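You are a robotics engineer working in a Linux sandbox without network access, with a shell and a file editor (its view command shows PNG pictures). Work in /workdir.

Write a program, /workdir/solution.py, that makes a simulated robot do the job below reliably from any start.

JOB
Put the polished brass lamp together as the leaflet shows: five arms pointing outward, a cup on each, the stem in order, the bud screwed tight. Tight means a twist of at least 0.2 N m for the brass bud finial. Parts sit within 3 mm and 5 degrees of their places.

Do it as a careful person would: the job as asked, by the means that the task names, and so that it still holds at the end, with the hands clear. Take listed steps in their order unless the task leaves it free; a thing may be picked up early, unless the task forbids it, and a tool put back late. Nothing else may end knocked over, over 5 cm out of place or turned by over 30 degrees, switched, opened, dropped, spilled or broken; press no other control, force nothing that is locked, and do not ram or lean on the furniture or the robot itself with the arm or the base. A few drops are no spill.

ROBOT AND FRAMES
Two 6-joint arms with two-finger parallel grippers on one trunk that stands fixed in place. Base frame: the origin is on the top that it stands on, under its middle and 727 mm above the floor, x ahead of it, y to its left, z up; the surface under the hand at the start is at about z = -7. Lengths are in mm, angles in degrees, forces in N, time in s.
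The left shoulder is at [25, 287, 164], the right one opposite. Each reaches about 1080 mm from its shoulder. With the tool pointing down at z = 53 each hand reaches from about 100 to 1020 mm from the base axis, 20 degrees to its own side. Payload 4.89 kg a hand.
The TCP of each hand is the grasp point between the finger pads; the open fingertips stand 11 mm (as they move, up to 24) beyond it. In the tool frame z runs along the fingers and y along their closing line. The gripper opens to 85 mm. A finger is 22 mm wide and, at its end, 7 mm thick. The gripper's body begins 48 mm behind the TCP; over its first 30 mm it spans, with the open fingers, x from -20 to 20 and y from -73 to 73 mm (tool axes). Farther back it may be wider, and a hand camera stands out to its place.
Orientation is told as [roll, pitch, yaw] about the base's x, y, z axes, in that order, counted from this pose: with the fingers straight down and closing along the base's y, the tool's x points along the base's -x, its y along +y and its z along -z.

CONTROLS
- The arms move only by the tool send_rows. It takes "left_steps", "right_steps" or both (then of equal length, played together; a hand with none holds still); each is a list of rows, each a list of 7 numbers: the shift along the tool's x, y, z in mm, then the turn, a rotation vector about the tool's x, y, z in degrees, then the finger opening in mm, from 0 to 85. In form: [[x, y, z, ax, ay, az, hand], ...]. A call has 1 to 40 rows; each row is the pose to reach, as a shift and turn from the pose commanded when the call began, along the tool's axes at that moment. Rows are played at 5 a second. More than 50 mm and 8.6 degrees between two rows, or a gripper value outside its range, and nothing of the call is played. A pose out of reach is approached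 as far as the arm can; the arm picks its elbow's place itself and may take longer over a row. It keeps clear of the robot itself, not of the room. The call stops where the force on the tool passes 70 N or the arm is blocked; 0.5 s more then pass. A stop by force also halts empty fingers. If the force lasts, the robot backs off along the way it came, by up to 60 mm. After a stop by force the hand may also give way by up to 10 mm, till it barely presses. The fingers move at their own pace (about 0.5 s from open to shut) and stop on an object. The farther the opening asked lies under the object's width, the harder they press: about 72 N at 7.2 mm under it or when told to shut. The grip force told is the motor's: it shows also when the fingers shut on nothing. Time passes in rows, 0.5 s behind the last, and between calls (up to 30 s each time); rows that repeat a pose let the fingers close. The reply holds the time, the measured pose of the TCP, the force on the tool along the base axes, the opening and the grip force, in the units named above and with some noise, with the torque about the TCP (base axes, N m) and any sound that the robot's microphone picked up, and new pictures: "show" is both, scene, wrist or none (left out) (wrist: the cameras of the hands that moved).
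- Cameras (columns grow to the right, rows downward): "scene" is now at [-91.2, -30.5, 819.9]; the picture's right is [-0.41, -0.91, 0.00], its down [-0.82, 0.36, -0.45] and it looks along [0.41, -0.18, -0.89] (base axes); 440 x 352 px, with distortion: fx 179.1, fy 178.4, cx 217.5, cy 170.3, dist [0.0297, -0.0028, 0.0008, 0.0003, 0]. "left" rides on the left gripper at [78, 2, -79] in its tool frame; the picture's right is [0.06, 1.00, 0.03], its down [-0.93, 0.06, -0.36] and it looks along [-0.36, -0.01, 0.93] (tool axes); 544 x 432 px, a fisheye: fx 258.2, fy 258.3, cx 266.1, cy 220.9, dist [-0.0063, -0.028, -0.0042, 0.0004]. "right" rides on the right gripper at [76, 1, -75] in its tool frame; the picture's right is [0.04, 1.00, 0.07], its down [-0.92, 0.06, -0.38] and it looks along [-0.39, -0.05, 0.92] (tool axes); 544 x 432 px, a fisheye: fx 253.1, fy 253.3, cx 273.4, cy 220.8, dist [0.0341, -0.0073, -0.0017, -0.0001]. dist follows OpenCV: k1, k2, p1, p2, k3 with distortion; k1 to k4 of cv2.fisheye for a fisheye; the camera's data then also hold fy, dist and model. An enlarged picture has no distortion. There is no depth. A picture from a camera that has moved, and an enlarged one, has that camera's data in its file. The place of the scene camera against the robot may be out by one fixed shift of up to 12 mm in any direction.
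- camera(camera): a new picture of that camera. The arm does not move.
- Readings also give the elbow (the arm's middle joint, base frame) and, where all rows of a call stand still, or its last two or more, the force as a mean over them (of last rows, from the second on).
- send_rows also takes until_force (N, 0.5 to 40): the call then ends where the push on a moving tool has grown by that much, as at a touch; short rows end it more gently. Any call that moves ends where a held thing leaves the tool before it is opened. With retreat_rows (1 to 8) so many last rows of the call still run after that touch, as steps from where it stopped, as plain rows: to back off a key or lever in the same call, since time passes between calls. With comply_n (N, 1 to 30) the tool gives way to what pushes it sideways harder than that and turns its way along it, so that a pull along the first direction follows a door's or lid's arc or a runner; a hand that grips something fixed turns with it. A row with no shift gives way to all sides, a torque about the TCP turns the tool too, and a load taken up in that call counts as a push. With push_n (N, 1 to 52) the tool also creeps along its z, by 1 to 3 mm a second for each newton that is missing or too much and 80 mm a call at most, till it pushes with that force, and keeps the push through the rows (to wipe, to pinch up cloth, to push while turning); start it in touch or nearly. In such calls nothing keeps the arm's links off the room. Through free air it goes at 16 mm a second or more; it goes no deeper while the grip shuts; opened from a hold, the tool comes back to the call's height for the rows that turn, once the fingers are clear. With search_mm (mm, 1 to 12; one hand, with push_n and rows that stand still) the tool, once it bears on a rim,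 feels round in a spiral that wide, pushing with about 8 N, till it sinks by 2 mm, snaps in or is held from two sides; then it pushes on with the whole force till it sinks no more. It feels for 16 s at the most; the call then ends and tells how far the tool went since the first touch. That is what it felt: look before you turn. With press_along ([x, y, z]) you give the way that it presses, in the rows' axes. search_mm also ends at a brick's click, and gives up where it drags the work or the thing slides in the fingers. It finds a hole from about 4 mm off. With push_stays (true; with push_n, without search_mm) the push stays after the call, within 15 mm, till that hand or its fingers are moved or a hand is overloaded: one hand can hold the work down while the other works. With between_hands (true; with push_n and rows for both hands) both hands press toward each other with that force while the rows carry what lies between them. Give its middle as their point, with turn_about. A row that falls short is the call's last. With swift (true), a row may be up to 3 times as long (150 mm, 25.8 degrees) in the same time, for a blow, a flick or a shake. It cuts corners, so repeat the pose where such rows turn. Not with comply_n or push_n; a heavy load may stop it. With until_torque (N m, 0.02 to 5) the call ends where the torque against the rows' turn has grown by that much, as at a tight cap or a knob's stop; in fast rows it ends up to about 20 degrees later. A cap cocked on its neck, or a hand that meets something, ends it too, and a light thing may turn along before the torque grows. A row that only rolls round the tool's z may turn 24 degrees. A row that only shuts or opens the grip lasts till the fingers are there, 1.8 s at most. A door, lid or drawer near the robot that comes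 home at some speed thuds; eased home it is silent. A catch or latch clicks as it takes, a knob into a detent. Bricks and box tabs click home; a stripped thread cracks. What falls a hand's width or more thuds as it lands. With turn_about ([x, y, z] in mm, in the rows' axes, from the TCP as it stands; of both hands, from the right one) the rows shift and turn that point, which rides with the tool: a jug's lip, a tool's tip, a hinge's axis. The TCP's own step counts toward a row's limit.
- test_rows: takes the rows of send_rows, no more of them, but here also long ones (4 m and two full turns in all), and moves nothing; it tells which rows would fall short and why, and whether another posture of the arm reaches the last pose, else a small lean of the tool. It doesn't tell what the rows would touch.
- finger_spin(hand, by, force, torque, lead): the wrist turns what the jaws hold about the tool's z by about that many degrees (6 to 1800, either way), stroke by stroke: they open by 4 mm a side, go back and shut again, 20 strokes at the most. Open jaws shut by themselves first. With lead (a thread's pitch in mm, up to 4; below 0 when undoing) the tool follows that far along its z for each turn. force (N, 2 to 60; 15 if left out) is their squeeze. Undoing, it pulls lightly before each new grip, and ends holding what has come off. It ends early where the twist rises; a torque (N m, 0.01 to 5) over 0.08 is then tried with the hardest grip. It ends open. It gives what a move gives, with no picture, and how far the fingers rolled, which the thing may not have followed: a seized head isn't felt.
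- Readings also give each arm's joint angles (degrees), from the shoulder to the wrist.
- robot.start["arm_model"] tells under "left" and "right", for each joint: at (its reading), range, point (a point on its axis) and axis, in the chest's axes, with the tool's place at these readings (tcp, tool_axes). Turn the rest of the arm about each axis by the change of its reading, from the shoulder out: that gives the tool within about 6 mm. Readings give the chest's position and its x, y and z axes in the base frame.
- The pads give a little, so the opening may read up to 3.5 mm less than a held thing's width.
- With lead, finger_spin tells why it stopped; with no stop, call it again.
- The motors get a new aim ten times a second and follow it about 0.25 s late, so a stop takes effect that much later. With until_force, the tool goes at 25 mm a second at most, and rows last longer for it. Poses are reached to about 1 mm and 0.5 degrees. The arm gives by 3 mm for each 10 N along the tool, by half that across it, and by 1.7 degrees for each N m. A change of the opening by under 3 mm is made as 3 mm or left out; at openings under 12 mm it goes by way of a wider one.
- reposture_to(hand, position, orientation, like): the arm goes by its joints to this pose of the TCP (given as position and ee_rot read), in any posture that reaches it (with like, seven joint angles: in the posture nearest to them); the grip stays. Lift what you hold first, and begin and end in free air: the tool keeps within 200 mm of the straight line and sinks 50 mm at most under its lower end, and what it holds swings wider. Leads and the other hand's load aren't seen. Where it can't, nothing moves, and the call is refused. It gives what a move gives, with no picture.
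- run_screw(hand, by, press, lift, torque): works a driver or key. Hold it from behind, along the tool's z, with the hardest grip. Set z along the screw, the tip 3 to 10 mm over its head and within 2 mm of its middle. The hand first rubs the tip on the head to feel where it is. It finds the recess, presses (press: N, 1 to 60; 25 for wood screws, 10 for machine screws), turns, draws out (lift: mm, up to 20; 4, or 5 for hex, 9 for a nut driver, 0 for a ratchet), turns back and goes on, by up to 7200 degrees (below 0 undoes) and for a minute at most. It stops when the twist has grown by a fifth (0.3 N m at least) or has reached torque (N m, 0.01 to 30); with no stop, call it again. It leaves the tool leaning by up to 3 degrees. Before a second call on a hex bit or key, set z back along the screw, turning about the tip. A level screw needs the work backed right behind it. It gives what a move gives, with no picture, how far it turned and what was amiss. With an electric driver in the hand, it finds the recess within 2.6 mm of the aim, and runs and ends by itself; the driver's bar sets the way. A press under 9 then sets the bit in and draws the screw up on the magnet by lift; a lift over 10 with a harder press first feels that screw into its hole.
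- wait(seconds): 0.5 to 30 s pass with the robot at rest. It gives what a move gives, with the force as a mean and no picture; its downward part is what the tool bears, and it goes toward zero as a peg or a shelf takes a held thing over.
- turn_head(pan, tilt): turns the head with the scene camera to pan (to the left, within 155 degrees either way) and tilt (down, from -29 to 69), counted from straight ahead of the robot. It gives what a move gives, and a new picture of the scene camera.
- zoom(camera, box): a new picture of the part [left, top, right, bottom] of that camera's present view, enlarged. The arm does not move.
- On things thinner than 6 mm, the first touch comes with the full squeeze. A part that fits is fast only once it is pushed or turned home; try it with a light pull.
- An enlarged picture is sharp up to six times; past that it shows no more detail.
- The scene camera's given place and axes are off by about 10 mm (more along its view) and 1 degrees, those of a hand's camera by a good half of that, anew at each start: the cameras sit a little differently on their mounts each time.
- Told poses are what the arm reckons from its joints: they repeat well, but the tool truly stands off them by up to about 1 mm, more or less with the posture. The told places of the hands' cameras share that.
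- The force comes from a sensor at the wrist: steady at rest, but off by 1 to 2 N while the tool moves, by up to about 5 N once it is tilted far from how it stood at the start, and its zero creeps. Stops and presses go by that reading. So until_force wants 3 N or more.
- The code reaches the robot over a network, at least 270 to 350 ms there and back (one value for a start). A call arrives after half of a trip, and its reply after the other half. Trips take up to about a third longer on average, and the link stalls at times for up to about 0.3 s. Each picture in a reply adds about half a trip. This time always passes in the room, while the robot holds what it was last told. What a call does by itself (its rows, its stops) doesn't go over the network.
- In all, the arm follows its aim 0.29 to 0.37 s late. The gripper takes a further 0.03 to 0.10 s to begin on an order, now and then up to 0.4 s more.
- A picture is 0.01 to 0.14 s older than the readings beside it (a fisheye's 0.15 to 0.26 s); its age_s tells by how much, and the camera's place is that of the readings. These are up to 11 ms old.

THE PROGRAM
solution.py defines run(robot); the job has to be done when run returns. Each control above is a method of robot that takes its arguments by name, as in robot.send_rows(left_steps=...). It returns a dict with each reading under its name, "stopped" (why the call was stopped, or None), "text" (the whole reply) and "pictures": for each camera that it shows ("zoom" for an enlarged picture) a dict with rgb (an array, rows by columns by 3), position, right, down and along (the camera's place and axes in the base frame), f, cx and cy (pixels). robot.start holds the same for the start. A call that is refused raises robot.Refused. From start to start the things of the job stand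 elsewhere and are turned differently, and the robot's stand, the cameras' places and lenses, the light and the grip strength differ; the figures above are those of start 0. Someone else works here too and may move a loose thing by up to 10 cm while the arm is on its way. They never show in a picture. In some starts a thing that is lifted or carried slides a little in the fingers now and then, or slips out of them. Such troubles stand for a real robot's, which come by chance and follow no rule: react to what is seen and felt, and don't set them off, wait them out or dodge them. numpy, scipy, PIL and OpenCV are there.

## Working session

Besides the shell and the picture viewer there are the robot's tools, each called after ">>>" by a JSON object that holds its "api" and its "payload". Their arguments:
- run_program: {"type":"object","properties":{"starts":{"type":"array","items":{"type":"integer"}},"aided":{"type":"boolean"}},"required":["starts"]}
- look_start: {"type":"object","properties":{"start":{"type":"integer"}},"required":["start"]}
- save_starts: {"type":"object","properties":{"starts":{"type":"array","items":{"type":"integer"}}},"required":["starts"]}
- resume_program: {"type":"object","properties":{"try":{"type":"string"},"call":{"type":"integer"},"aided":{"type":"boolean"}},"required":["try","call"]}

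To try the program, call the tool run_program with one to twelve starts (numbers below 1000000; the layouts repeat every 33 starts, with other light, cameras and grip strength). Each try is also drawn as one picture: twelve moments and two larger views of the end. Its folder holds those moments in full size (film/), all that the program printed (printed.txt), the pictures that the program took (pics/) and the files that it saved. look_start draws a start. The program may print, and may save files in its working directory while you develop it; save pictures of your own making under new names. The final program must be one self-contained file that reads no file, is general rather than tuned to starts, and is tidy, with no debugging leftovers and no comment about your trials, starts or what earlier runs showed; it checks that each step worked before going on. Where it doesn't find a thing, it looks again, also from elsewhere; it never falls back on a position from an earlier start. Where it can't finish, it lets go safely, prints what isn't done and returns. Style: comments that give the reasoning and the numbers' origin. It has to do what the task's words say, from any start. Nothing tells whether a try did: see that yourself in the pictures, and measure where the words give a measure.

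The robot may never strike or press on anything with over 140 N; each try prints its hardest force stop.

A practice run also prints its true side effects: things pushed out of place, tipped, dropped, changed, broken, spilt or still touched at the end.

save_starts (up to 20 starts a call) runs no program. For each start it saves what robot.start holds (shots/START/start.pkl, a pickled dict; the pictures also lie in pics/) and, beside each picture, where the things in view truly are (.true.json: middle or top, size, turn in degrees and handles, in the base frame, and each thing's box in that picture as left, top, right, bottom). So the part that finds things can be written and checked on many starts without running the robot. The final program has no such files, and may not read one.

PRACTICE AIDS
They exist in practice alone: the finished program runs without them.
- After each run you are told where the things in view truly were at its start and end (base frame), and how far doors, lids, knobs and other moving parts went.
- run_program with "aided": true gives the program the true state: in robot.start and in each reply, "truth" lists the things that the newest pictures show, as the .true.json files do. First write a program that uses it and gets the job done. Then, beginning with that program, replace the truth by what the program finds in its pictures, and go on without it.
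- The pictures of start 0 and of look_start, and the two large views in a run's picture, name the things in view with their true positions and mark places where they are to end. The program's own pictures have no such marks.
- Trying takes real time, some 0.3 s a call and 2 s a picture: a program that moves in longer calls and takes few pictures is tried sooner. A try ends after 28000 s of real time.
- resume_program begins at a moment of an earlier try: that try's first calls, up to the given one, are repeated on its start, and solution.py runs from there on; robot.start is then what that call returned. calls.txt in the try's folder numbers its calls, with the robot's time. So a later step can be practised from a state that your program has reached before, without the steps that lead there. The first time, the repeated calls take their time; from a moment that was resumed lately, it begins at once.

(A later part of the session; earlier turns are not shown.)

View /workdir/pics/m0.png

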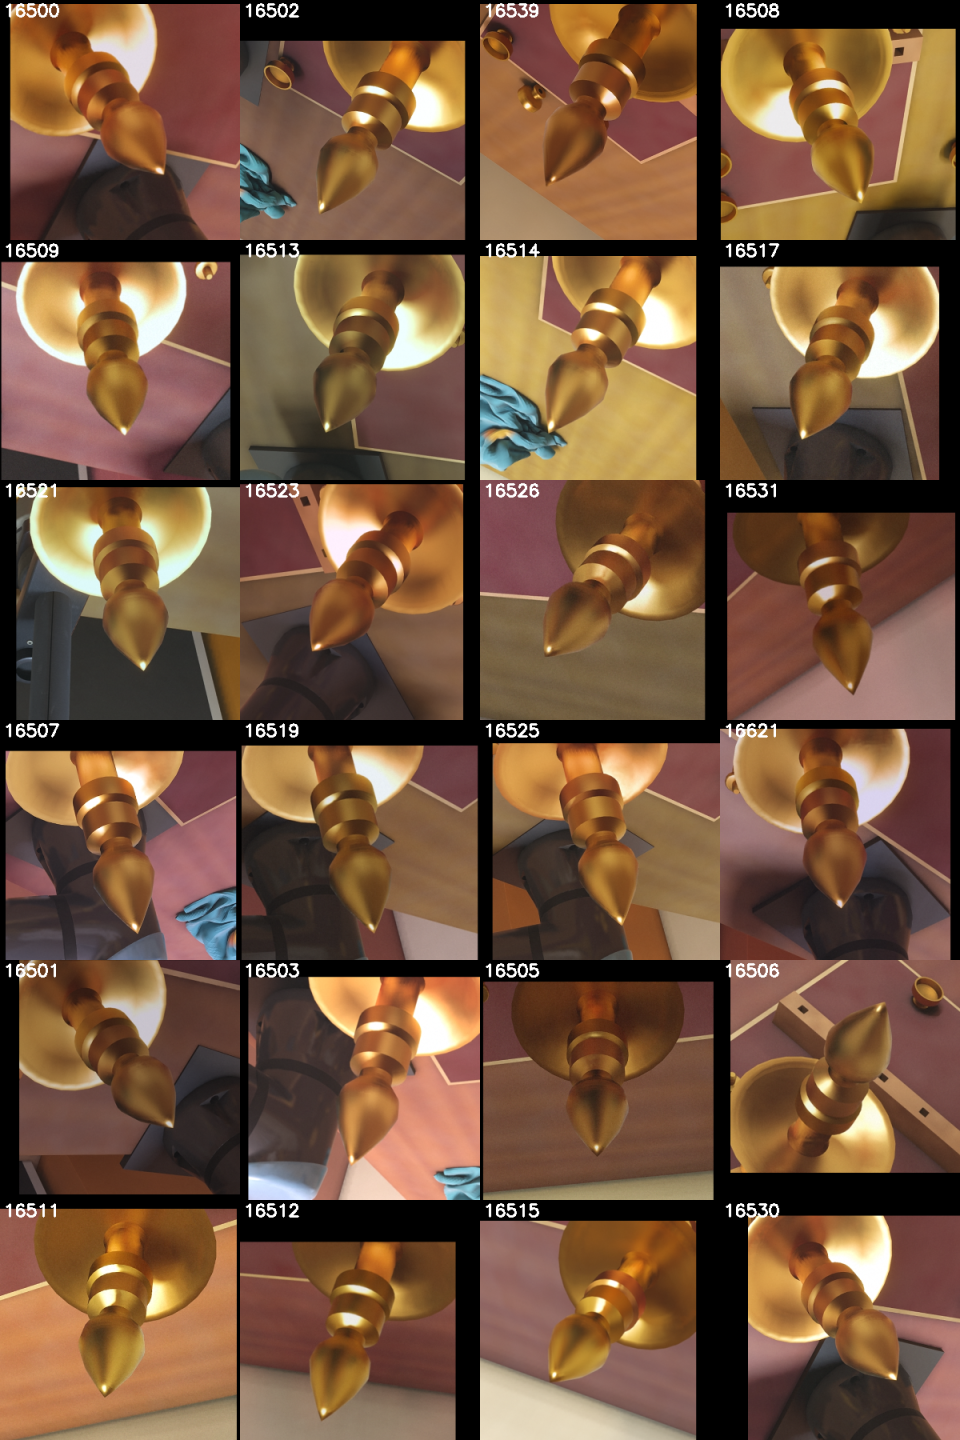

